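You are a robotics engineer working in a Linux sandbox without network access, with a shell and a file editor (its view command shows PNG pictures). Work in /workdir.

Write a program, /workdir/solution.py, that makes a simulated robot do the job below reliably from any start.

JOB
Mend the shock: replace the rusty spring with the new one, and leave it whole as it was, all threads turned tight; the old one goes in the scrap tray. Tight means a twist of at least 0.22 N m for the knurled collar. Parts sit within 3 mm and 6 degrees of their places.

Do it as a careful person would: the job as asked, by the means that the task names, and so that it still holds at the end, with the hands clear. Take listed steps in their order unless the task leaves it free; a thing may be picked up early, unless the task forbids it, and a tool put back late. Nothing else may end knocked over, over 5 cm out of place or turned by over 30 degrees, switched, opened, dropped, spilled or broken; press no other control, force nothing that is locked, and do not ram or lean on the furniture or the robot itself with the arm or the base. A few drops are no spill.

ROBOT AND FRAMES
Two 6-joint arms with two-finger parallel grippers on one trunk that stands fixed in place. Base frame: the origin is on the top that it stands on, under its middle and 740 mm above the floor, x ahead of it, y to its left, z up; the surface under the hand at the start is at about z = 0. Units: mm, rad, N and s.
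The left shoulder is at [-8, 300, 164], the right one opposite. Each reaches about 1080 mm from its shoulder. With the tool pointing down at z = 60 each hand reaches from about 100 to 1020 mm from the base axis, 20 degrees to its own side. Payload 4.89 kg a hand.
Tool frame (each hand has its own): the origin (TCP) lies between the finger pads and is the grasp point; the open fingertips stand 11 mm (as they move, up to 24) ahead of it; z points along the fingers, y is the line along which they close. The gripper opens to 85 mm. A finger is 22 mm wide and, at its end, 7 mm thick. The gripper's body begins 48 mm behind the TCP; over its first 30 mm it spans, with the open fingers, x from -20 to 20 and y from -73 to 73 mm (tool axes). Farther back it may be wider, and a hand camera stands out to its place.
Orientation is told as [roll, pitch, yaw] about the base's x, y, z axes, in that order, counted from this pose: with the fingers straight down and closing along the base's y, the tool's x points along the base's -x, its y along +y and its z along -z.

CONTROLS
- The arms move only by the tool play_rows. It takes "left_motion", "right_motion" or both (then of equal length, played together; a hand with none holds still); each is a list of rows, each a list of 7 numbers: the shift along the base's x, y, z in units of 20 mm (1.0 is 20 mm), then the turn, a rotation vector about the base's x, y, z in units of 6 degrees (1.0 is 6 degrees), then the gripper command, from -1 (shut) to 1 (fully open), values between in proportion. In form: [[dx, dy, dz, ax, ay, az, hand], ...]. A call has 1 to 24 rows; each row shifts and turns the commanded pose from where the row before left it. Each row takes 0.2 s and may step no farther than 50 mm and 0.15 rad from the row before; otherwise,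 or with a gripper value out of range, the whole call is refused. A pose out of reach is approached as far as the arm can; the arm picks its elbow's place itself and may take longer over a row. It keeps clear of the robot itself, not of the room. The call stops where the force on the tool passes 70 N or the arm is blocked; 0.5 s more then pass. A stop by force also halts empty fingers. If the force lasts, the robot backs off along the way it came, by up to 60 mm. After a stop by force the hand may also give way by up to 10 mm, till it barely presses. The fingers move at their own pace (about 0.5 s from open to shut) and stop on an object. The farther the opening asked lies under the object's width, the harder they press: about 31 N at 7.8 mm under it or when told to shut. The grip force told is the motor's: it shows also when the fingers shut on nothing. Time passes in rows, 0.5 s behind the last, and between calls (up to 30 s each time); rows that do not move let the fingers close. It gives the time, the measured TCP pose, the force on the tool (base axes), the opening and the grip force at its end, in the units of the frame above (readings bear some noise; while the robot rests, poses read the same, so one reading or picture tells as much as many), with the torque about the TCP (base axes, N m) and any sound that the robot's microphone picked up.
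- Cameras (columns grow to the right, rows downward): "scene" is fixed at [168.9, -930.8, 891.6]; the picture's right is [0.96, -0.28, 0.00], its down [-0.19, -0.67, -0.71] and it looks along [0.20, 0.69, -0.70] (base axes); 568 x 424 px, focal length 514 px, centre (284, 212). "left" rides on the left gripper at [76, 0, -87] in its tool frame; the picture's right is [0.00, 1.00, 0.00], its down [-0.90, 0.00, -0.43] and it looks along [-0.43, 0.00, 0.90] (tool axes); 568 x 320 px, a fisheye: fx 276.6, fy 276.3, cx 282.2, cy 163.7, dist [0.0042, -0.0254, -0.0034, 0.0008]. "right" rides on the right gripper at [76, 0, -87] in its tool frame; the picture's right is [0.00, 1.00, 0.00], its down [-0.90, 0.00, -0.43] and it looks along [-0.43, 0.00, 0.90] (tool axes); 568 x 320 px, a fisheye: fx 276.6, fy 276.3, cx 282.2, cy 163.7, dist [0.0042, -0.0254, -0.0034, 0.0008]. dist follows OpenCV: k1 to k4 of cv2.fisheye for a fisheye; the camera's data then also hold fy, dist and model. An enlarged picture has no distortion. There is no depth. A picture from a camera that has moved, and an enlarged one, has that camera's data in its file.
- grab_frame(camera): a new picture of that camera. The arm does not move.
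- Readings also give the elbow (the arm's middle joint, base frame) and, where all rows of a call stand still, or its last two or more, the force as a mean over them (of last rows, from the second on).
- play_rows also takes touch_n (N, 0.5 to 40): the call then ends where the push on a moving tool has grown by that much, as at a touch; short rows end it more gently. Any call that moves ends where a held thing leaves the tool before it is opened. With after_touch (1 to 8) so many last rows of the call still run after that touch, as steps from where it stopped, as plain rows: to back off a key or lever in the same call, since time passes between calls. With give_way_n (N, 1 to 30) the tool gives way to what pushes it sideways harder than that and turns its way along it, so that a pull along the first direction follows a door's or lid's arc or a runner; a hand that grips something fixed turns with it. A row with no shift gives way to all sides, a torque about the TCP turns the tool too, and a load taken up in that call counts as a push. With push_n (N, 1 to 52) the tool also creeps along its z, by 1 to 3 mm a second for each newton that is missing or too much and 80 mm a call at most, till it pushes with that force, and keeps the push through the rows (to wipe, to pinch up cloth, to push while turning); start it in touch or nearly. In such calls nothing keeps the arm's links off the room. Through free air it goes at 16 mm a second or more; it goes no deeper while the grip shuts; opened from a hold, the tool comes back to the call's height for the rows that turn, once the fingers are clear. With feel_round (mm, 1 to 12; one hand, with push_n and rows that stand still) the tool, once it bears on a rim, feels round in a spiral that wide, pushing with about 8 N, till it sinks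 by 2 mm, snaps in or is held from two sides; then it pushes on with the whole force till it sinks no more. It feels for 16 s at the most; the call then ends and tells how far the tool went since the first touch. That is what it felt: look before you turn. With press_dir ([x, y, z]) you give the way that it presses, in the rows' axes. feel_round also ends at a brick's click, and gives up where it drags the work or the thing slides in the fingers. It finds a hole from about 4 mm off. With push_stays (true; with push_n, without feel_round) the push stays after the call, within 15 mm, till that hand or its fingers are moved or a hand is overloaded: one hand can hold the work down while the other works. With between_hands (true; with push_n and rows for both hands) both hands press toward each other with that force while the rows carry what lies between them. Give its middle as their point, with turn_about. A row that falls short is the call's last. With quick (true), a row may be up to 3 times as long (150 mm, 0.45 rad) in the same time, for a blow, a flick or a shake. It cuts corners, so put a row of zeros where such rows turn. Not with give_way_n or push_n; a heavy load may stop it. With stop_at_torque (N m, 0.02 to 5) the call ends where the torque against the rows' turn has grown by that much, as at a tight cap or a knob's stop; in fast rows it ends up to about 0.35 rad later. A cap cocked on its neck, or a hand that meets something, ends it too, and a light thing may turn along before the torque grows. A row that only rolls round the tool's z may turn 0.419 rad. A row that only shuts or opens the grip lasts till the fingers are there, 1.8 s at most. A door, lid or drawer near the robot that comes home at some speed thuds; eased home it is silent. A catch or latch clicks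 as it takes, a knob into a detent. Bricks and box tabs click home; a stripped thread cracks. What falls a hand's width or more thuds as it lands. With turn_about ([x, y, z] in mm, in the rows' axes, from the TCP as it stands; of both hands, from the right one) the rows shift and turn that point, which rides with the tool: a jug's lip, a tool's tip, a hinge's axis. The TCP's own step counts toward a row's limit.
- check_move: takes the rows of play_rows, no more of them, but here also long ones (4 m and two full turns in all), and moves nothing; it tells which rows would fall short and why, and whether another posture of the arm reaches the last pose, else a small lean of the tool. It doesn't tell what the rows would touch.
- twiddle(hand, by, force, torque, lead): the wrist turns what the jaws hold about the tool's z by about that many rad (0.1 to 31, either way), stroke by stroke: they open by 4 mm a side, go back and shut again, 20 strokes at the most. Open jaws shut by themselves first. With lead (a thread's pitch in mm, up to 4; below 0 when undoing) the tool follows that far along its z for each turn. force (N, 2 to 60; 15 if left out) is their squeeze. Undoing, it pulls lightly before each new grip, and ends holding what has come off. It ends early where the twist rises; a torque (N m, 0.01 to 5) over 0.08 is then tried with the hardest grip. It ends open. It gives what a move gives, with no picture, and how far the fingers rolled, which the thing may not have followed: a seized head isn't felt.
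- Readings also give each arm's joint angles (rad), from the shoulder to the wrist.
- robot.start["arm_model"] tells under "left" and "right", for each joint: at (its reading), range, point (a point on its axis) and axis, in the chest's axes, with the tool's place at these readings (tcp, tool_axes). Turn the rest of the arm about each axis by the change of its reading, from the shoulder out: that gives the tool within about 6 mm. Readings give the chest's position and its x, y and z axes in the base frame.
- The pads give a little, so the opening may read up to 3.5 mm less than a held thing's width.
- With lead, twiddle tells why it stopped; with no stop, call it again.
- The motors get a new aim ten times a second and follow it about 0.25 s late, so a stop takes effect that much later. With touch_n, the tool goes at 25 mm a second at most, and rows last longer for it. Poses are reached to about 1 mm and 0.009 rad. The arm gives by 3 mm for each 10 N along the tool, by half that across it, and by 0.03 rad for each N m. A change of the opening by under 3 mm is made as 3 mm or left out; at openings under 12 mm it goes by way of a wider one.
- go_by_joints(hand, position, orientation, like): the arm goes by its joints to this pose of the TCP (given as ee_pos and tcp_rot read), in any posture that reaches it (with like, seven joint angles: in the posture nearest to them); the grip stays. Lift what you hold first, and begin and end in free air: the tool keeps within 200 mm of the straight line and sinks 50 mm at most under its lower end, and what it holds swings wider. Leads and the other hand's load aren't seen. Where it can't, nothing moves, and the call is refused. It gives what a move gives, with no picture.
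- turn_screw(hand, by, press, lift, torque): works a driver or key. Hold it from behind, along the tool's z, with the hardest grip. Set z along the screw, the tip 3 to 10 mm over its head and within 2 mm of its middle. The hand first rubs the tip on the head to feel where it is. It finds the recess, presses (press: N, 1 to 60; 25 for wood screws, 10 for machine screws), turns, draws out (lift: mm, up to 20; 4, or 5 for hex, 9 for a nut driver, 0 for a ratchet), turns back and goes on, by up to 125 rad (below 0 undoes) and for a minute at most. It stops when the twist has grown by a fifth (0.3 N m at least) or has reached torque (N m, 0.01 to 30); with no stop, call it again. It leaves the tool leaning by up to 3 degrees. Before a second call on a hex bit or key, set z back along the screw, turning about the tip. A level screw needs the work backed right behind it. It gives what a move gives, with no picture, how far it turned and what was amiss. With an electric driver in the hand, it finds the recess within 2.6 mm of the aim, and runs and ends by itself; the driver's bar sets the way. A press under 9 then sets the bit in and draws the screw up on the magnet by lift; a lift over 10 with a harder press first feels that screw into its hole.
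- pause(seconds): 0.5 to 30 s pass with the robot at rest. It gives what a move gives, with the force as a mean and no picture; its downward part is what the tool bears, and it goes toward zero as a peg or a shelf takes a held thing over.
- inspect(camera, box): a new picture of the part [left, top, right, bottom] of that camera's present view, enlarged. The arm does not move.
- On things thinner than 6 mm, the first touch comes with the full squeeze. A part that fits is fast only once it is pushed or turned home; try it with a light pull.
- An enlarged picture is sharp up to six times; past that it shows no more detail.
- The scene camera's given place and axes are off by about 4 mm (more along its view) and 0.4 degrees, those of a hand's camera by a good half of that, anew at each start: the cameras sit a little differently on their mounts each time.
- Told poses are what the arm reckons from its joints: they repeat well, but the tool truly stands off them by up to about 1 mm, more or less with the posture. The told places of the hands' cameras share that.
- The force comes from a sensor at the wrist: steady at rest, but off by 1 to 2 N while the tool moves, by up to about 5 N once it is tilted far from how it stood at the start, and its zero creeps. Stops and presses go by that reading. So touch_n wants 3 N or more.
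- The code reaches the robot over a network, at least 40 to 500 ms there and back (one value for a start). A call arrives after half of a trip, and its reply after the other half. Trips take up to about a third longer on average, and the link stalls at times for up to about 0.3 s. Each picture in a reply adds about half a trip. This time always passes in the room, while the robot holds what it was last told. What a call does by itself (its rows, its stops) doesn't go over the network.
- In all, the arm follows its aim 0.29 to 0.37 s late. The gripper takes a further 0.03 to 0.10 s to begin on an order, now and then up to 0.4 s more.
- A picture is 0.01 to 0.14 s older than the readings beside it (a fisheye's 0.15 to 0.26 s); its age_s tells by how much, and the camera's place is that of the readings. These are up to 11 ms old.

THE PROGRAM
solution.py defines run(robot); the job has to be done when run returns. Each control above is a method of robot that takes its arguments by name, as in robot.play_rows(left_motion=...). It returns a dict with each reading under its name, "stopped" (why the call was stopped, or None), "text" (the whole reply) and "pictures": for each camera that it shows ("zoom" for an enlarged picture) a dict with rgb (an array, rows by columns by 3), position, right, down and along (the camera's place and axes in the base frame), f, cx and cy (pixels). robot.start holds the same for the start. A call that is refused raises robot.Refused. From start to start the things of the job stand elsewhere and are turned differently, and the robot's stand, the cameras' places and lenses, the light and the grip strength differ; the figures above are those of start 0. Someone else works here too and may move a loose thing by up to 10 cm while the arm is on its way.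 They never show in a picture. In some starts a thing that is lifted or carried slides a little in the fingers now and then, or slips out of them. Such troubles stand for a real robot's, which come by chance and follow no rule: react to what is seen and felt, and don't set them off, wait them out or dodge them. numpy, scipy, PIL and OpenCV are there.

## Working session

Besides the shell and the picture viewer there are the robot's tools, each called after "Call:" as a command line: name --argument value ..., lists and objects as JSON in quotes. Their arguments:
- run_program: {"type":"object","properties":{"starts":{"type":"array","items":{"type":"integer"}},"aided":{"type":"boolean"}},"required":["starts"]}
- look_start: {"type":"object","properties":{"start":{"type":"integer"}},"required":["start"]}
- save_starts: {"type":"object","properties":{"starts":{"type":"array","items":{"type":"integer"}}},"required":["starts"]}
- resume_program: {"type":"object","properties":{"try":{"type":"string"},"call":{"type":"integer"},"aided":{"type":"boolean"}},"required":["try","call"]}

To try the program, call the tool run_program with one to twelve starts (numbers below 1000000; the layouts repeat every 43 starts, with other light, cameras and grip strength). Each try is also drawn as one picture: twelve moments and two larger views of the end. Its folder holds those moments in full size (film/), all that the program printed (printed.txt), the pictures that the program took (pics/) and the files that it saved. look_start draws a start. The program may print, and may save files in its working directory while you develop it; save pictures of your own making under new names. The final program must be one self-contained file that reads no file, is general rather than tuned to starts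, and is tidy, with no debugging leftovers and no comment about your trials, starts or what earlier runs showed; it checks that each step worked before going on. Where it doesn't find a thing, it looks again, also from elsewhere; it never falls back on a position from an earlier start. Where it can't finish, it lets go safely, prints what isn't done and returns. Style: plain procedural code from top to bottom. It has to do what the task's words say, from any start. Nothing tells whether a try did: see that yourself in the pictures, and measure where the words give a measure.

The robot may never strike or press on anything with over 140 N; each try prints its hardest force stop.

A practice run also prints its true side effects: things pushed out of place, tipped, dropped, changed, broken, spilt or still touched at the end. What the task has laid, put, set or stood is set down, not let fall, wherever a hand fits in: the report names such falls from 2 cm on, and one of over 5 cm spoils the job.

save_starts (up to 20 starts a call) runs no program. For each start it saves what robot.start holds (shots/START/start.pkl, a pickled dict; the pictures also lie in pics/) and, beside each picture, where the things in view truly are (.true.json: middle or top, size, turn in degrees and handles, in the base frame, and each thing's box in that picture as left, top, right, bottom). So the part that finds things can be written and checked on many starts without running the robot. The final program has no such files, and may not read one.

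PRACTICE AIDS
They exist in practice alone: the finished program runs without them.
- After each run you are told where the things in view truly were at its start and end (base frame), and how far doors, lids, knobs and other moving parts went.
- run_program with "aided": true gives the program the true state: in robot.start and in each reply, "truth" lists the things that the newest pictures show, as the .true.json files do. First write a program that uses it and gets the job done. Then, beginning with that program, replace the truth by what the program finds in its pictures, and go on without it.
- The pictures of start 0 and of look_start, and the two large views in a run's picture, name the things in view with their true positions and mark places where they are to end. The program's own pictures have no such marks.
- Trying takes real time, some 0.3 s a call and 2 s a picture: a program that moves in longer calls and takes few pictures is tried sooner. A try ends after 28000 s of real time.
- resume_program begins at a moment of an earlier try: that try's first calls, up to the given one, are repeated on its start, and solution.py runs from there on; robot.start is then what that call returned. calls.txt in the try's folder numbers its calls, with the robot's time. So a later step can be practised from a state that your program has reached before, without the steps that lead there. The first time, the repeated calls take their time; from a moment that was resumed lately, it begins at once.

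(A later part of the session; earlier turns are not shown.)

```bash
    part, shock = PARTS[name], state['shock'][hand]
    if state['opening'][hand] < 64:
        jaws(hand, 85)
    travel(hand, at_height(shock, 255), facing(state['shock yaw']))
    seat = at_height(shock, part['on_shock'] + lowest)
    pic = close_view(hand, at_height(shock, 155), 52)
    phases = np.arange(12) * np.pi / 6 if part['shape'] == 'spring' else [0.0]
    offsets = np.array([d + z * Z for d in lattice(X, Y, 2, 2.0) for z in np.arange(0, 36, 2.0)])
    ranked = search(pic, part['shape'], [(seat, rotation(phase * Z)) for phase in phases], offsets, 2.0)
    fits = [refine(pic, part['shape'], place, turn, [X, Y, Z], [X, Y, Z]) for _, place, turn in ranked[:3]]
    place, turn, share = max(fits, key=lambda fit: fit[2])
    return (place, turn) if share > 0.35 and looks_like(pic, name, place, turn) else None


def sweep_guesses(name):
    """Go over the bench patch by patch, the nearest first, and yield places that look like the part."""
    start = state['last seen'][name]
    patches = [at_height(start, 0) + offset for offset in lattice(X, Y, 680, 170.0)]
    patches = [p for p in patches if 60 < p[0] < 720 and abs(p[1]) < 600]
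    for patch in sorted(patches, key=lambda p: apart(p, start)):
        over = np.clip(patch, [230, -480, 320], [600, 520, 320])
        hand = choose_hand(over)
        jaws(hand, 85)
        travel(hand, over, facing(0))
        pic = close_view(hand, patch, 145)
        fits = [fit_resting(pic, name, patch + 62 * (a * X + b * Y), 90, 2.5) for a in (-1, 1) for b in (-1, 1)]
        for place, _, share in sorted(fits, key=lambda fit: -fit[2]):
            if share > 0.45:
                yield place


def find(name):
    """Measure where the part is now: where it was left, on the shock, or anywhere on the bench."""
    part, pose = PARTS[name], state['lies'].get(name)
    state['lies'][name] = None
    if pose is not None and not on_shock(pose[0]):
        state['last seen'][name] = pose[0]
        pose = look_for(name, pose[0], 20)
    elif part['shape'] != 'bush' and apart(state['last seen'][name], state['shock']['left']) < 40:
        pose = look_on_shock(take_turn('left'), name)
    for number in range(3 if part['colour'] else 0):
        if pose is None:
            survey(number)
            pose = next(filter(None, (look_for(name, guess, 35) for guess in colour_guesses(name))), None)
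    if pose is None and part['shape'] != 'spring':
        pose = next(filter(None, (look_for(name, guess, 15) for guess in sweep_guesses(name))), None)
    if pose is None:
        raise Trouble(f'the {name} was not found')
    state['lies'][name] = pose
    return pose
E
cat > src/d_steps.py <<'E'


# ---------------------------------------------------------------- taking, holding and setting down

def reach_down(hand, place, turn, opening, depth):
    """Bring the open fingers down round a thing, feeling for a touch over the last stretch."""
    above = place + depth * Z
    if apart(aim(hand), place) > 25 or aim(hand)[2] > above[2] + 100:
        state['opening'][hand] = opening
    travel(hand, above + 25 * Z, turn)
    if abs(jaw_gap(hand) - opening) > 3:
        jaws(hand, opening)
    settle(hand, above, turn)
    if go(hand, place, step=2.0, touch_n=5) and tcp(hand)[2] > place[2] + 2:
        raise Trouble('the fingers met something on their way down')
    settle(hand, at_height(place, max(place[2], aim(hand)[2])), turn)


def grip(hand, name):
    """Shut the jaws. True if they stopped at the part's width."""
    jaws(hand, 0)
    return abs(jaw_gap(hand) - PARTS[name]['width']) < 3.5


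def take_hold(hand, name, pose):
    """Note that the hand now holds the part, which had this pose."""
    turn = tool_axes(hand)
    state['held'][hand], state['lies'][name] = name, None
    state['in hand'] = ((pose[0] - tcp(hand)) @ turn * [1, 0, 1], turn.T @ pose[1])


def check_hold(hand):
    """See how the part sits in the fingers now; it may have slid or swung."""
    name = state['held'][hand]
    shape, (offset, attitude) = PARTS[name]['shape'], state['in hand']
    turn = tool_axes(hand)
    across, between, along = turn.T
    place = tcp(hand) + turn @ offset
    pic = close_view(hand, tcp(hand) + turn @ (offset * [1, 1, 0.7 if shape == 'spring' else 1]),
                     {'bush': 26, 'spring': 48}.get(shape, 38))
    spins = [between] + [turn @ attitude[:, 2]] * (shape == 'spring')
    best = refine(pic, shape, place, turn @ attitude, [across, between, along], spins, 2.0)
    if best[2] < 0.7:
        pivot = tcp(hand) + 16 * along
        poses = [(pivot + rotation(a * between) @ (place - pivot), rotation(a * between) @ turn @ attitude)
                 for a in np.radians(np.arange(-30, 31, 6))]
        for _, place, guess in search(pic, shape, poses, lattice(across, along, 12, 1.5), 1.5)[:4]:
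            fit = refine(pic, shape, place, guess, [across, between, along], spins, 2.0)
            if fit[2] > best[2] + 0.05:
                best = fit
    if best[2] < 0.35:
        raise Trouble(f'the {name} is not seen in the fingers')
    state['in hand'] = ((best[0] - tcp(hand)) @ turn * [1, 0, 1], turn.T @ best[1])


def carrying_pose(middle, axis, turn):
    """The tool pose near turn that puts the held part's middle here, with its axis along the given one."""
    offset, attitude = state['in hand']
    now = turn @ attitude[:, 2]
    lean = np.arcsin(np.cross(now * np.sign(now @ axis), axis) @ turn[:, 1])
    if abs(lean) > 0.025:
        turn = rotation(lean * turn[:, 1]) @ turn
    return middle - turn @ offset, turn


def release(hand, name, rise=45):
    """Open the jaws, note where the part is left, and rise."""
    offset, attitude = state['in hand']
    state['lies'][name] = (tcp(hand) + tool_axes(hand) @ offset, tool_axes(hand) @ attitude)
    state['last seen'][name] = state['lies'][name][0]
    let_go(hand, PARTS[name]['opening'])
    go(hand, aim(hand) + rise * Z, step=20)


def lower_onto_bench(hand, name, place, turn):
    """Lower the held part until it bears, then let go. Place is about where the TCP is when it does."""
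    travel(hand, place + 22 * Z, turn)
    if not (go(hand, place + 5 * Z, step=2.0, touch_n=4) or go(hand, place - 12 * Z, step=1.0, touch_n=4)):
        raise Trouble(f'the {name} met no support')
    release(hand, name)


def set_down(hand, spot, floor=0.0):
    """Set the held part down with its middle over the spot, the way up that it is held."""
    name = state['held'][hand]
    part, (_, attitude) = PARTS[name], state['in hand']
    lying = abs(attitude[2, 2]) < 0.7
    middle = at_height(spot, floor + (24.4 if lying and part['shape'] == 'spring' else part['on_bench']))
    poses = [carrying_pose(middle, turn[:, 0] if lying else Z, turn) for _, turn in all_round(middle)]
    lower_onto_bench(hand, name, *clearest(hand, name, poses, part['opening']))


def turn_over(hand, name, pose):
    """Stand a lying spring up, or lay a standing bush down, by a quarter turn of the pitched hand."""
    part, (middle, attitude) = PARTS[name], pose
    if part['shape'] == 'spring':
        first, last = np.pi / 4, -np.pi / 4
        poses = [(at_height(middle + 24 * way, 31), facing(bearing(way), first))
                 for way in (attitude[:, 2], -attitude[:, 2])]
    else:
        first, last = 0.96, 0.96 - np.pi / 2
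        poses = [(at_height(middle + 14 * level(yaw), 25.5), facing(yaw, first)) for yaw in np.arange(12) * np.pi / 6]
    poses = [p for p in poses if reachable(hand, p[0], p[1])] or poses
    place, turn = clearest(hand, name, poses, part['opening'])
    reach_down(hand, place, turn, part['opening'], 30)
    if not grip(hand, name):
        raise Trouble(f'the fingers missed the {name}')
    take_hold(hand, name, pose)
    spot = free_spot(hand, name)
    turn = facing(middle_yaw(hand, spot) + SIDE[hand] * 1.0, last)
    height = part['on_bench']
    lower_onto_bench(hand, name, at_height(spot, height) - turn @ state['in hand'][0], turn)


def reachable(hand, place, turn):
    return True


def pick_up(name, may_lie=False):
    """Find the part and take it from above. Gives the hand that holds it."""
    part = PARTS[name]
    for _ in range(3):
        middle, attitude = pose = find(name)
        hand = choose_hand(middle)
        lying = abs(attitude[2, 2]) < 0.7
        if lying == (part['shape'] == 'bush') or may_lie:
            break
        turn_over(hand, name, pose)
    else:
        raise Trouble(f'the {name} could not be turned the right way up')
    place = middle + part['ahead'] * Z
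    if lying:
        axis = unit(attitude[:, 2] * [1, 1, 0])
        place = place - 5.5 * axis if part['shape'] == 'bush' else middle + 6 * Z
        poses = [(place, facing(bearing(way))) for way in (axis, -axis)]
    else:
        poses = all_round(place)
    place, turn = clearest(hand, name, poses, part['opening'])
    reach_down(hand, place, turn, part['opening'], 22 if part['shape'] == 'bush' else 16)
    if not grip(hand, name):
        raise Trouble(f'the fingers missed the {name}')
    take_hold(hand, name, pose)
    if not on_shock(middle):
        go(hand, aim(hand) + 20 * Z, step=10)
    return hand


def over_shock(hand):
    return apart(tcp(hand), state['shock'][hand]) < 12


def draw_off(hand):
    """Draw the held ring or spring straight up off the shock."""
    go(hand, aim(hand) + 12 * Z, step=4)
    go(hand, at_height(aim(hand), 330 if PARTS[state['held'][hand]]['shape'] == 'spring' else 255), step=15)


def make_safe():
    """After a step has failed: set down what a hand holds, open the jaws and take the hands up."""
    for hand in sorted(state['at work']):
        for _ in range(3):
            try:
                name = state['held'][hand]
                if name:
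                    if over_shock(hand):
                        draw_off(hand)
                    set_down(hand, free_spot(hand, name))
                elif jaw_gap(hand) > 8 and state['opening'][hand] == 0:
                    jaws(hand, min(jaw_gap(hand) + 16, 85))
                go(hand, at_height(aim(hand), max(aim(hand)[2], 255)), step=20)
                break
            except Trouble as trouble:
                print(f'While making safe: {trouble}.')


# ---------------------------------------------------------------- taking the shock apart

def bush_way(side):
    """The direction from the eye out along the bush on this side."""
    return side * level(state['shock yaw'] + np.pi / 2)


def still_fitted(name):
    return name not in state['lies']


def pull_bush(name, side):
    if not still_fitted(name):
        find(name)
        return
    hand, out = take_turn('left'), bush_way(side)
    middle = state['shock'][hand] + 13.9 * out
    place = middle + 5.8 * out + BUSH['ahead'] * Z
    turn = max((facing(bearing(way)) for way in (-out, out)),
               key=lambda t: abs(wrap(yaw_of(t) - middle_yaw(hand, place))) < 2.85)
    reach_down(hand, place, turn, BUSH['opening'], 24)
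    if not grip(hand, name):
        raise Trouble(f'the fingers missed the {name}')
    take_hold(hand, name, (middle, rotation(bearing(-out) * Z) @ rotation(np.pi / 2 * Y)))
    go(hand, place + 20 * out, step=3)
    go(hand, at_height(aim(hand), 255))
    check_hold(hand)
    set_down(hand, free_spot(hand, name))


def wind_back(hand, height, way):
    """With open jaws, turn the wrist to where a stroke starts, centred on the collar at this height."""
    place = at_height(state['shock'][hand], height + PARTS['collar']['ahead'])
    turn = facing(middle_yaw(hand, place) - 2.7 * way)
    if aim(hand)[2] > place[2] + 10:
        reach_down(hand, place, turn, PARTS['collar']['opening'], 14)
    else:
        jaws(hand, PARTS['collar']['opening'])
        spin(hand, wrist_yaw(hand, place, turn) - wrist_yaw(hand, *state['aim'][hand]))
        settle(hand, place, turn)
    if not grip(hand, 'collar'):
        raise Trouble('the fingers missed the collar')


def comes_away(hand):
    """Try a light pull on what the jaws hold. If it stays, the hand goes back."""
    place, before = aim(hand), tcp(hand)[2]
    go(hand, place + 4 * Z, step=2)
    if tcp(hand)[2] > before + 2.2:
        return True
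    go(hand, place)
    return False


def unscrew_collar():
    if not still_fitted('collar'):
        lay_aside('collar')
        return
    hand = take_turn('left')
    for _ in range(14):
        wind_back(hand, state['collar height'], 1)
        spin(hand, 5.4, 5.4 * THREAD_LEAD)
        state['collar height'] = min(state['collar height'] + 5.4 * THREAD_LEAD, 175.2)
        if state['collar height'] > 173 and comes_away(hand):
            take_hold(hand, 'collar', (tcp(hand) - PARTS['collar']['ahead'] * Z, np.eye(3)))
            draw_off(hand)
            check_hold(hand)
            set_down(hand, free_spot(hand, 'collar'))
            return
    raise Trouble('the collar does not come off')


def lift_from_seat(name):
    """Take the washer or the spring from its seat on the shock. Gives the hand that holds it."""
    hand, part = take_turn('left'), PARTS[name]
    pose = look_on_shock(hand, name)
    if pose is None:
        raise Trouble(f'the {name} is not seen on the shock')
    state['was'][part['shape']] = pose
    middle = at_height(state['shock'][hand], part['on_shock'])
    reach_down(hand, middle + part['ahead'] * Z, facing(state['shock yaw']), part['opening'], 16)
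    if not grip(hand, name):
        raise Trouble(f'the fingers missed the {name}')
    take_hold(hand, name, (middle, rotation(bearing(pose[1][:, 0]) * Z)))
    return hand


def lay_aside(name):
    """Get a ring off the shock and onto the bench, unless it lies there already."""
    if not still_fitted(name) and not on_shock(find(name)[0]):
        return
    hand = lift_from_seat(name) if still_fitted(name) else pick_up(name)
    draw_off(hand)
    check_hold(hand)
    set_down(hand, free_spot(hand, name))


def scrap_old_spring():
    name = 'rusty spring'
    hand = lift_from_seat(name) if still_fitted(name) else pick_up(name, may_lie=True)
    if over_shock(hand):
        draw_off(hand)
    if apart(state['tray'], state['foot'][hand]) > 800:
        set_down(hand, free_spot(hand, name))
        hand = pick_up(name, may_lie=True)
    for _ in range(4):
        travel(hand, at_height(state['tray'], 330), facing(0))
        tray = tray_in([wide_view(hand)])
        if tray is None:
            raise Trouble('the scrap tray is not where it was')
        moved, state['tray'] = apart(tray, state['tray']), tray
        if moved < 25:
            break
    check_hold(hand)
    set_down(hand, state['tray'], floor=4)
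    if apart(find(name)[0], state['tray']) > 45:
        raise Trouble('the rusty spring is not in the tray')


# ---------------------------------------------------------------- putting the shock together

def slide_on(hand, name, turn, height):
    """Lower the held ring or spring over the shock's body until its middle rests at this height."""
    part, shock = PARTS[name], state['shock'][hand]
    if not over_shock(hand):
        travel(hand, *carrying_pose(at_height(shock, 214 + part['on_bench']), Z, turn))
        check_hold(hand)
        place, turn = carrying_pose(at_height(shock, 214 + part['on_bench']), Z, turn)
        if turn[2, 2] > -0.99 or not -7 < state['in hand'][0][2] - part['ahead'] < 7:
            raise Trouble(f'the {name} has shifted too far in the fingers')
        settle(hand, place, turn)
    seat = height - (state['aim'][hand][1] @ state['in hand'][0])[2]
    for _ in range(8):
        free = force(hand)
        touched = aim(hand)[2] > seat + 6 and go(hand, at_height(aim(hand), seat + 5), step=3.0, touch_n=5)
        if not (touched or go(hand, at_height(aim(hand), seat - 5), step=1.0, touch_n=4)):
            raise Trouble(f'the {name} met no seat')
        if tcp(hand)[2] < seat + 2.2:
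            return
        go(hand, aim(hand) - 2 * Z, rest=2)
        go(hand, aim(hand) + 4 * Z + 0.8 * unit((force(hand) - free) * [1, 1, 0]))
    raise Trouble(f'the {name} catches on its way down')


def fit_loose_part(name):
    """Put the new spring or the washer on the shock; the spring is turned as the old one was."""
    part = PARTS[name]
    hand = pick_up(name)
    shock, yaw = state['shock'][hand], state['shock yaw']
    if part['shape'] == 'spring' and not over_shock(hand):
        yaw = bearing(state['was']['spring'][1][:, 0]) - bearing(DOWN @ state['in hand'][1][:, 0])
    yaw = middle_yaw(hand, shock) + np.clip(wrap(yaw - middle_yaw(hand, shock)), -2.95, 2.95)
    slide_on(hand, name, facing(yaw), part['on_shock'])
    release(hand, name)
    pose = look_on_shock(hand, name, -2.0)
    if pose is None or abs(pose[0][2] - part['on_shock']) > 2.5:
        raise Trouble(f'the {name} is not seen on its seat')


def screw_on_collar():
    part = PARTS['collar']
    start = part['on_shock'] + THREAD_ANGLE * THREAD_LEAD
    if state['collar turned'] is None:
        hand = pick_up('collar')
        turn = facing(middle_yaw(hand, state['shock'][hand]) + 2.7)
        slide_on(hand, 'collar', turn, start)
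        go(hand, aim(hand) - 1.2 * Z)
        angle = wrist_yaw(hand, *state['aim'][hand]) - middle_yaw(hand, aim(hand)) + 2.7
        spin(hand, -angle, -angle * THREAD_LEAD, rate=0.3, stop_at_torque=0.25)
        if comes_away(hand):
            raise Trouble('the collar did not catch the thread')
        state['held'][hand] = None
        state['collar turned'] = angle
    hand = next(iter(state['at work']))
    while state['collar turned'] < THREAD_ANGLE + 12:
        left = THREAD_ANGLE - state['collar turned']
        wind_back(hand, part['on_shock'] + max(left, 0) * THREAD_LEAD + 0.3, -1)
        angle = min(5.4, left - 1.5) if left > 3.5 else 5.4
        before = wrist_yaw(hand, *state['aim'][hand])
        stopped = spin(hand, -angle, -min(angle, max(left, 0)) * THREAD_LEAD, rate=0.4 if left > 3.5 else 0.1,
                       stop_at_torque=0.2)
        state['collar turned'] += before - wrist_yaw(hand, *state['aim'][hand])
        if stopped and state['collar turned'] > THREAD_ANGLE - 4:
            break
    for torque in (TIGHT_TORQUE, TIGHT_TORQUE, 0.8 * TIGHT_TORQUE):
        jaws(hand, part['opening'])
        place = at_height(state['shock'][hand], part['on_shock'] + part['ahead'] + 0.3)
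        turn = facing(middle_yaw(hand, place) + 1.0)
        spin(hand, wrist_yaw(hand, place, turn) - wrist_yaw(hand, *state['aim'][hand]))
        settle(hand, place, turn)
        reply = command('twiddle', hand=hand, by=2.0, force=30, torque=torque, lead=1.5)
        state['aim'][hand], state['opening'][hand] = (tcp(hand), tool_axes(hand)), jaw_gap(hand)
        if 'rose to the torque asked' in reply['text']:
            settle(hand, at_height(place, 255), facing(yaw_of(tool_axes(hand))))
            pose = look_on_shock(hand, 'collar', -2.0)
            if pose is None or abs(pose[0][2] - part['on_shock']) > 1.8:
                raise Trouble('the collar is not seen down on the washer')
            return
    raise Trouble('the collar does not come tight')


def push_bush_in(name, side):
    hand, out = pick_up(name), bush_way(side)
    home = state['shock'][hand] + 13.9 * out
    turn = facing(bearing(out * np.sign(state['in hand'][1][0, 2])))
    travel(hand, carrying_pose(home + 14 * out, out, turn)[0] + 45 * Z, turn)
    check_hold(hand)
    place, turn = carrying_pose(home, out, turn)
    if turn[2, 2] > -0.97 or not -8 < state['in hand'][0][2] - BUSH['ahead'] < 5:
        raise Trouble(f'the {name} has shifted too far in the fingers')
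    go(hand, place + 14 * out + 45 * Z, turn)
    go(hand, place + 14 * out, step=15)
    across = np.cross(Z, out)
    for a, b in ((0, 0), (0, 1.5), (0, -1.5), (1.5, 0), (-1.5, 0), (0, 3), (0, -3)):
        target = place + a * across + b * Z
        settle(hand, target + 9 * out, turn)
        go(hand, target - 4 * out, step=1.0, touch_n=11)
        if (tcp(hand) - target) @ out < 2.8:
            go(hand, aim(hand) - 3.5 * out, step=1.0)
            go(hand, aim(hand) + out * max((tcp(hand) - aim(hand)) @ out, 0))
            release(hand, name)
            del state['lies'][name]
            return
        go(hand, target + 9 * out, step=3)
    go(hand, place + 14 * out, step=3)
    raise Trouble(f'the {name} does not go into the eye')


def squeeze_bushes_home():
    """Pinch both bushes end to end; their width together tells whether they are home."""
    hand = take_turn('left')
    place = state['shock'][hand] + 14 * Z
    yaw = min((state['shock yaw'], state['shock yaw'] + np.pi), key=lambda y: abs(wrap(y - middle_yaw(hand, place))))
    reach_down(hand, place, facing(yaw), 64, 22)
    jaws(hand, 0)
    if jaw_gap(hand) > BUSHES_WIDTH + 0.4:
        for side in (1, -1, 0):
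            go(hand, place + 3 * bush_way(side), step=1.5)
    width = jaw_gap(hand)
    jaws(hand, 64)
    popped = 'pop' in state['reply']['text']
    go(hand, at_height(place, 255), step=20)
    if popped or abs(width - BUSHES_WIDTH) > 0.7:
        raise Trouble(f'the bushes are not home: they measure {width:.1f} mm end to end')


# ---------------------------------------------------------------- the job

def begin(robot):
    start = state['reply'] = robot.start
    chest, chest_axes = np.array(start['chest position']), np.array(start['chest axes'])
    state.update({'robot': robot, 'aim': {}, 'opening': {}, 'held': {}, 'foot': {}, 'mount': {}, 'lens': {},
                  'shock': {}, 'lies': {}, 'last seen': {}, 'was': {}, 'at work': set(SIDE),
                  'collar height': PARTS['collar']['on_shock'], 'collar turned': None})
    for hand in SIDE:
        state['aim'][hand] = (tcp(hand), tool_axes(hand))
        state['opening'][hand], state['held'][hand], state['mount'][hand] = 85, None, np.zeros(3)
        state['foot'][hand] = chest + np.array(start['arm_model'][hand]['point'][0]) @ chest_axes
        pic = picture(hand, start['pictures'][hand])
        state['lens'][hand] = dict(pic, eye=(pic['eye'] - tcp(hand)) @ tool_axes(hand), axes=pic['axes'] @ tool_axes(hand))


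def find_new_spring():
    guesses = colour_guesses('new spring')
    state['last seen']['new spring'] = guesses[0] if guesses else np.zeros(3)
    state['lies']['new spring'] = (at_height(guesses[0], SPRING['on_bench']), np.eye(3)) if guesses else None
    find('new spring')


STEPS = [
    ('find the shock and the scrap tray', find_shock_and_tray, ()),
    ('find the new spring', find_new_spring, ()),
    ('pull out the first bush', pull_bush, ('first bush', 1)),
    ('pull out the second bush', pull_bush, ('second bush', -1)),
    ('unscrew the collar', unscrew_collar, ()),
    ('lift off the washer', lay_aside, ('washer',)),
    ('put the rusty spring in the scrap tray', scrap_old_spring, ()),
    ('fit the new spring', fit_loose_part, ('new spring',)),
    ('fit the washer', fit_loose_part, ('washer',)),
    ('screw the collar tight', screw_on_collar, ()),
    ('push in the first bush', push_bush_in, ('first bush', 1)),
    ('push in the second bush', push_bush_in, ('second bush', -1)),
    ('squeeze the bushes home', squeeze_bushes_home, ()),
]


def attempt(title, step, arguments):
    for _ in range(5):
        try:
            step(*arguments)
            return True
        except Trouble as trouble:
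            print(f'Trying to {title}: {trouble}.')
            make_safe()
    return False


def run(robot):
    begin(robot)
    for number, (title, step, arguments) in enumerate(STEPS):
        if not attempt(title, step, arguments):
            print('Not done: ' + '; '.join(entry[0] for entry in STEPS[number:]) + '.')
            break
    else:
        print('The shock is mended.')
    for hand in sorted(state['at work']):
        attempt('take the hands clear', stand_by, (hand,))
E
cat > src/z_dev.py <<'E'


# ======================= development logging (not part of the final program)
import pickle, time, traceback, builtins, copy
_LOG = open('log.txt', 'w')
def _log(*a):
    _LOG.write(' '.join(str(x) for x in a) + '\n'); _LOG.flush()
def print(*a):
    _log('PRINT', *a); builtins.print(*a)
def _r(v, n=1): return np.round(np.asarray(v, float), n).tolist()
_N = [0]; _TRUTH = [None]
class _Proxy:
    def __init__(s, robot): s._r = robot; s.start = robot.start; s.Refused = robot.Refused
    def __getattr__(s, name):
        f = getattr(s._r, name)
        def g(**kw):
            r = f(**kw); _N[0] += 1
            if r.get('truth') and r.get('pictures'): _TRUTH[0] = r['truth']
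            if name in ('inspect', 'grab_frame'):
                _log('  #%d' % _N[0], name, kw.get('camera'))
            else:
                h = kw.get('hand') or ('left' if 'left_motion' in kw else 'right')
                ex = ' | '.join(l for l in r['text'].split('\n') if not l.startswith(('t:', 'left_', 'right_', 'chest', 'right joints', 'left joints', 'stops so far')))
                ex = ex.replace('the force on the tool changed by as much as was asked; the commanded pose now lies on the row\'s line, as far along as the tool got', 'TOUCH')
                _log('  #%d' % _N[0], r['t'], h[0], r[h + '_ee_pos'], r[h + '_tcp_rot'], 'F', r[h + '_wrist_force'], 'Tz', r[h + '_wrist_torque'][2], 'w', r[h + '_grip_width'], r[h + '_finger_force'], ex[:300])
            return r
        return g
def _true(name):
    key = {'collar': 'knurled collar', 'washer': 'nylon washer', 'first bush': 'eye bush', 'second bush': 'eye bush', 'shock': 'knurled collar'}.get(name, name)
    return [(t['centre'], t['yaw'], t['tilt']) for t in (_TRUTH[0] or []) if t['name'] == key]
def _pose(p, t): return '%s ax %s ph %d' % (_r(p), _r(t[:, 2], 3), np.degrees(bearing(t[:, 0])))
def _wrap(name, after):
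    f = globals()[name]
    def g(*a, **k):
        t0 = time.process_time(); out = f(*a, **k)
        try: _log('*', name, after(out, *a, **k), 'cpu %.1f' % (time.process_time() - t0))
        except Exception: _log('*', name, 'logfail', traceback.format_exc())
        return out
    globals()[name] = g
_SH = []
_refine = refine
def refine(*a, **k):
    out = _refine(*a, **k); _SH.append(round(out[2], 2)); return out
def _sh():
    s = list(_SH)[-8:]; _SH.clear(); return s
_wrap('fit_shock', lambda o, *a: '%s %.2f %s' % (_pose(o[0], o[1]), o[2], _sh()))
_wrap('measure_shock', lambda o, h, *a: '%s %s shock %s yaw %.3f mount %s true %s' % (o, h, _r(state['shock'].get(h, [0]), 2), state.get('shock yaw', 9), _r(state['mount'][h], 2), _true('shock')))
_wrap('fit_resting', lambda o, pic, name, *a: '%s %s %.2f %s true %s' % (name, _pose(o[0], o[1]), o[2], _sh(), _true(name)))
_wrap('look_on_shock', lambda o, h, name, *a: '%s %s %s true %s' % (name, o and _pose(*o), _sh(), _true(name)))
_wrap('check_hold', lambda o, h: '%s inhand %s world %s %s true %s' % (state['held'][h], _pose(*state['in hand']), _r(tcp(h) + tool_axes(h) @ state['in hand'][0]), _sh(), _true(state['held'][h])))
_wrap('tray_in', lambda o, v: '%s true %s' % (o is not None and _r(o), _true('scrap tray')))
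_wrap('shock_guesses', lambda o: _r(o))
_wrap('colour_guesses', lambda o, n: '%s %s' % (n, _r(o)))
_wrap('free_spot', lambda o, h, n: '%s %s' % (n, _r(o)))
_attempt = attempt
def attempt(title, step, arguments):
    _log('STEP', title, 'call', _N[0])
    if DEV_SAVE:
        pickle.dump({k: v for k, v in state.items() if k not in ('robot', 'views', 'reply')}, open('state_%d.pkl' % _N[0], 'wb'))
    return _attempt(title, step, arguments)
_run = run
DEV_SAVE = False
def run(robot):
    try: _run(_Proxy(robot))
    except Exception:
        _log(traceback.format_exc()); raise
E
cat > build.sh <<'E'
#!/bin/bash
cd /workdir
if [ "$1" = final ]; then cat src/a_head.py src/b_vision.py src/c_find.py src/d_steps.py > solution.py
else cat src/a_head.py src/b_vision.py src/c_find.py src/d_steps.py src/z_dev.py $2 > solution.py; fi
python3 -c "import ast;ast.parse(open('solution.py').read())" && wc -l solution.py
E
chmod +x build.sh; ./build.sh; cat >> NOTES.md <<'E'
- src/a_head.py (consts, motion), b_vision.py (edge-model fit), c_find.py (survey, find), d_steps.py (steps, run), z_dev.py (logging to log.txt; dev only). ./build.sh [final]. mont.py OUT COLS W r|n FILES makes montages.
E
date
```

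```text
1313 solution.py
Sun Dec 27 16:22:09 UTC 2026
```

Call:
run_program --starts '[2]' --aided true

```text
start 2: the program crashed; ended at 60 s after 46 calls; force stops 0; side effects: none; picture: runs/017_start2/film.png
truly, at the start (base frame, mm): new spring middle [371.0, -132.0, 48.0], turned 128.0 degrees; nylon washer middle [350.0, 50.0, 155.0], turned -90.0 degrees; knurled collar middle [350.0, 50.0, 166.0], turned -90.0 degrees; eye bush middle [350.0, 61.0, 195.0], turned 90.0 degrees; eye bush middle [350.0, 39.0, 195.0], turned 90.0 degrees; rusty spring middle [350.0, 50.0, 104.0], turned -90.0 degrees; shock scrap top [430.0, 330.0, 4.0], turned -90.0 degrees; leaflet middle [721.0, -206.0, 133.0], turned -74.0 degrees; scrap tray middle [430.0, 330.0, 18.0], turned -90.0 degrees; wooden mallet middle [790.0, 550.0, 30.0], turned -82.0 degrees
truly, at the end (base frame, mm): new spring middle [371.0, -132.0, 48.0], turned 128.0 degrees; nylon washer middle [350.0, 50.0, 155.0], turned -90.0 degrees; knurled collar middle [350.0, 50.0, 166.0], turned -90.0 degrees; eye bush middle [350.0, 61.0, 195.0], turned 90.0 degrees; eye bush middle [350.0, 39.0, 195.0], turned 90.0 degrees; rusty spring middle [350.0, 50.0, 104.0], turned -90.0 degrees; shock scrap top [430.0, 330.0, 4.0], turned -90.0 degrees; leaflet middle [721.0, -206.0, 133.0], turned -74.0 degrees
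Traceback (most recent call last):
  File "solution.py", line 1311, in run
    try: _run(_Proxy(robot))
         ~~~~^^^^^^^^^^^^^^^
  File "solution.py", line 1241, in run
    if not attempt(title, step, arguments):
           ~~~~~~~^^^^^^^^^^^^^^^^^^^^^^^^
  File "solution.py", line 1307, in attempt
    return _attempt(title, step, arguments)
  File "solution.py", line 1230, in attempt
    step(*arguments)
    ~~~~^^^^^^^^^^^^
  File "solution.py", line 1207, in find_new_spring
    find('new spring')
    ~~~~^^^^^^^^^^^^^^
  File "solution.py", line 753, in find
    pose = look_for(name, pose[0], 20)
  File "solution.py", line 705, in look_for
    place, turn, share = fit_resting(pic, name, guess, reach, 2.0 if reach < 25 else 2.5)
                         ~~~~~~~~~~~^^^^^^^^^^^^^^^^^^^^^^^^^^^^^^^^^^^^^^^^^^^^^^^^^^^^^
  File "solution.py", line 1282, in g
    t0 = time.process_time(); out = f(*a, **k)
                                    ~^^^^^^^^^
  File "solution.py", line 679, in fit_resting
    spins = [Z] * (lying or shape == 'spring') + [turn[:, 2]] * (lying and shape == 'spring')
                                                 ~~~~~~~~~~~~~^~~~~~~~~~~~~~~~~~~~~~~~~~~~~~~
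TypeError: can't multiply sequence by non-int of type 'numpy.bool'
```

```bash
cd /workdir; grep -v '^  #' $(find runs/017* -name log.txt) | cut -c1-230
```

```text
STEP find the shock and the scrap tray call 0
* tray_in [428.0, 332.0, 0.0] true [] cpu 0.0
* shock_guesses [[348.0, 40.0, 0.0], [348.0, 100.0, 0.0]] cpu 0.2
* fit_shock [351.1, 49.8, 190.6] ax [0.0, 0.0, 1.0] ph 0 0.85 [0.85, 0.85, 0.85] cpu 0.3
* fit_shock [347.1, 50.9, 190.6] ax [0.0, 0.0, 1.0] ph 0 0.93 [0.93] cpu 0.1
* fit_shock [349.2, 47.5, 190.8] ax [0.0, 0.0, 1.0] ph 0 0.88 [0.88] cpu 0.1
* fit_shock [352.0, 49.6, 190.7] ax [0.0, 0.0, 1.0] ph 0 0.89 [0.89] cpu 0.1
* fit_shock [350.3, 52.2, 191.6] ax [0.0, 0.0, 1.0] ph 0 0.88 [0.88] cpu 0.1
* measure_shock True right shock [349.66, 50.06, 194.99] yaw -0.010 mount [2.39, 2.28, -3.42] true [([350.0, 50.0, 166.0], -90.0, 0)] cpu 0.6
* fit_shock [349.0, 49.7, 196.1] ax [0.0, 0.0, 1.0] ph 0 0.84 [0.84] cpu 0.1
* fit_shock [351.8, 48.4, 196.0] ax [0.0, 0.0, 1.0] ph 0 0.89 [0.89] cpu 0.1
* fit_shock [350.3, 51.7, 196.4] ax [0.0, 0.0, 1.0] ph 0 0.95 [0.95] cpu 0.1
* fit_shock [346.9, 50.1, 196.2] ax [0.0, 0.0, 1.0] ph 0 0.88 [0.88] cpu 0.1
* fit_shock [348.6, 46.9, 196.6] ax [0.0, 0.0, 1.0] ph 0 0.94 [0.94] cpu 0.1
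* measure_shock True left shock [349.41, 49.28, 195.0] yaw 0.004 mount [-1.23, 1.49, 2.13] true [([350.0, 50.0, 166.0], -90.0, 0)] cpu 0.4
STEP find the new spring call 43
* colour_guesses new spring [[368.0, -136.0, 0.0], [376.0, -196.0, 0.0], [688.0, -196.0, 0.0]] cpu 0.2
Traceback (most recent call last):
  File "solution.py", line 1311, in run
    try: _run(_Proxy(robot))
         ~~~~^^^^^^^^^^^^^^^
  File "solution.py", line 1241, in run
    if not attempt(title, step, arguments):
           ~~~~~~~^^^^^^^^^^^^^^^^^^^^^^^^
  File "solution.py", line 1307, in attempt
    return _attempt(title, step, arguments)
  File "solution.py", line 1230, in attempt
    step(*arguments)
    ~~~~^^^^^^^^^^^^
  File "solution.py", line 1207, in find_new_spring
    find('new spring')
    ~~~~^^^^^^^^^^^^^^
  File "solution.py", line 753, in find
    pose = look_for(name, pose[0], 20)
  File "solution.py", line 705, in look_for
    place, turn, share = fit_resting(pic, name, guess, reach, 2.0 if reach < 25 else 2.5)
                         ~~~~~~~~~~~^^^^^^^^^^^^^^^^^^^^^^^^^^^^^^^^^^^^^^^^^^^^^^^^^^^^^
  File "solution.py", line 1282, in g
    t0 = time.process_time(); out = f(*a, **k)
                                    ~^^^^^^^^^
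  File "solution.py", line 679, in fit_resting
    spins = [Z] * (lying or shape == 'spring') + [turn[:, 2]] * (lying and shape == 'spring')
                                                 ~~~~~~~~~~~~~^~~~~~~~~~~~~~~~~~~~~~~~~~~~~~~
TypeError: can't multiply sequence by non-int of type 'numpy.bool'
```

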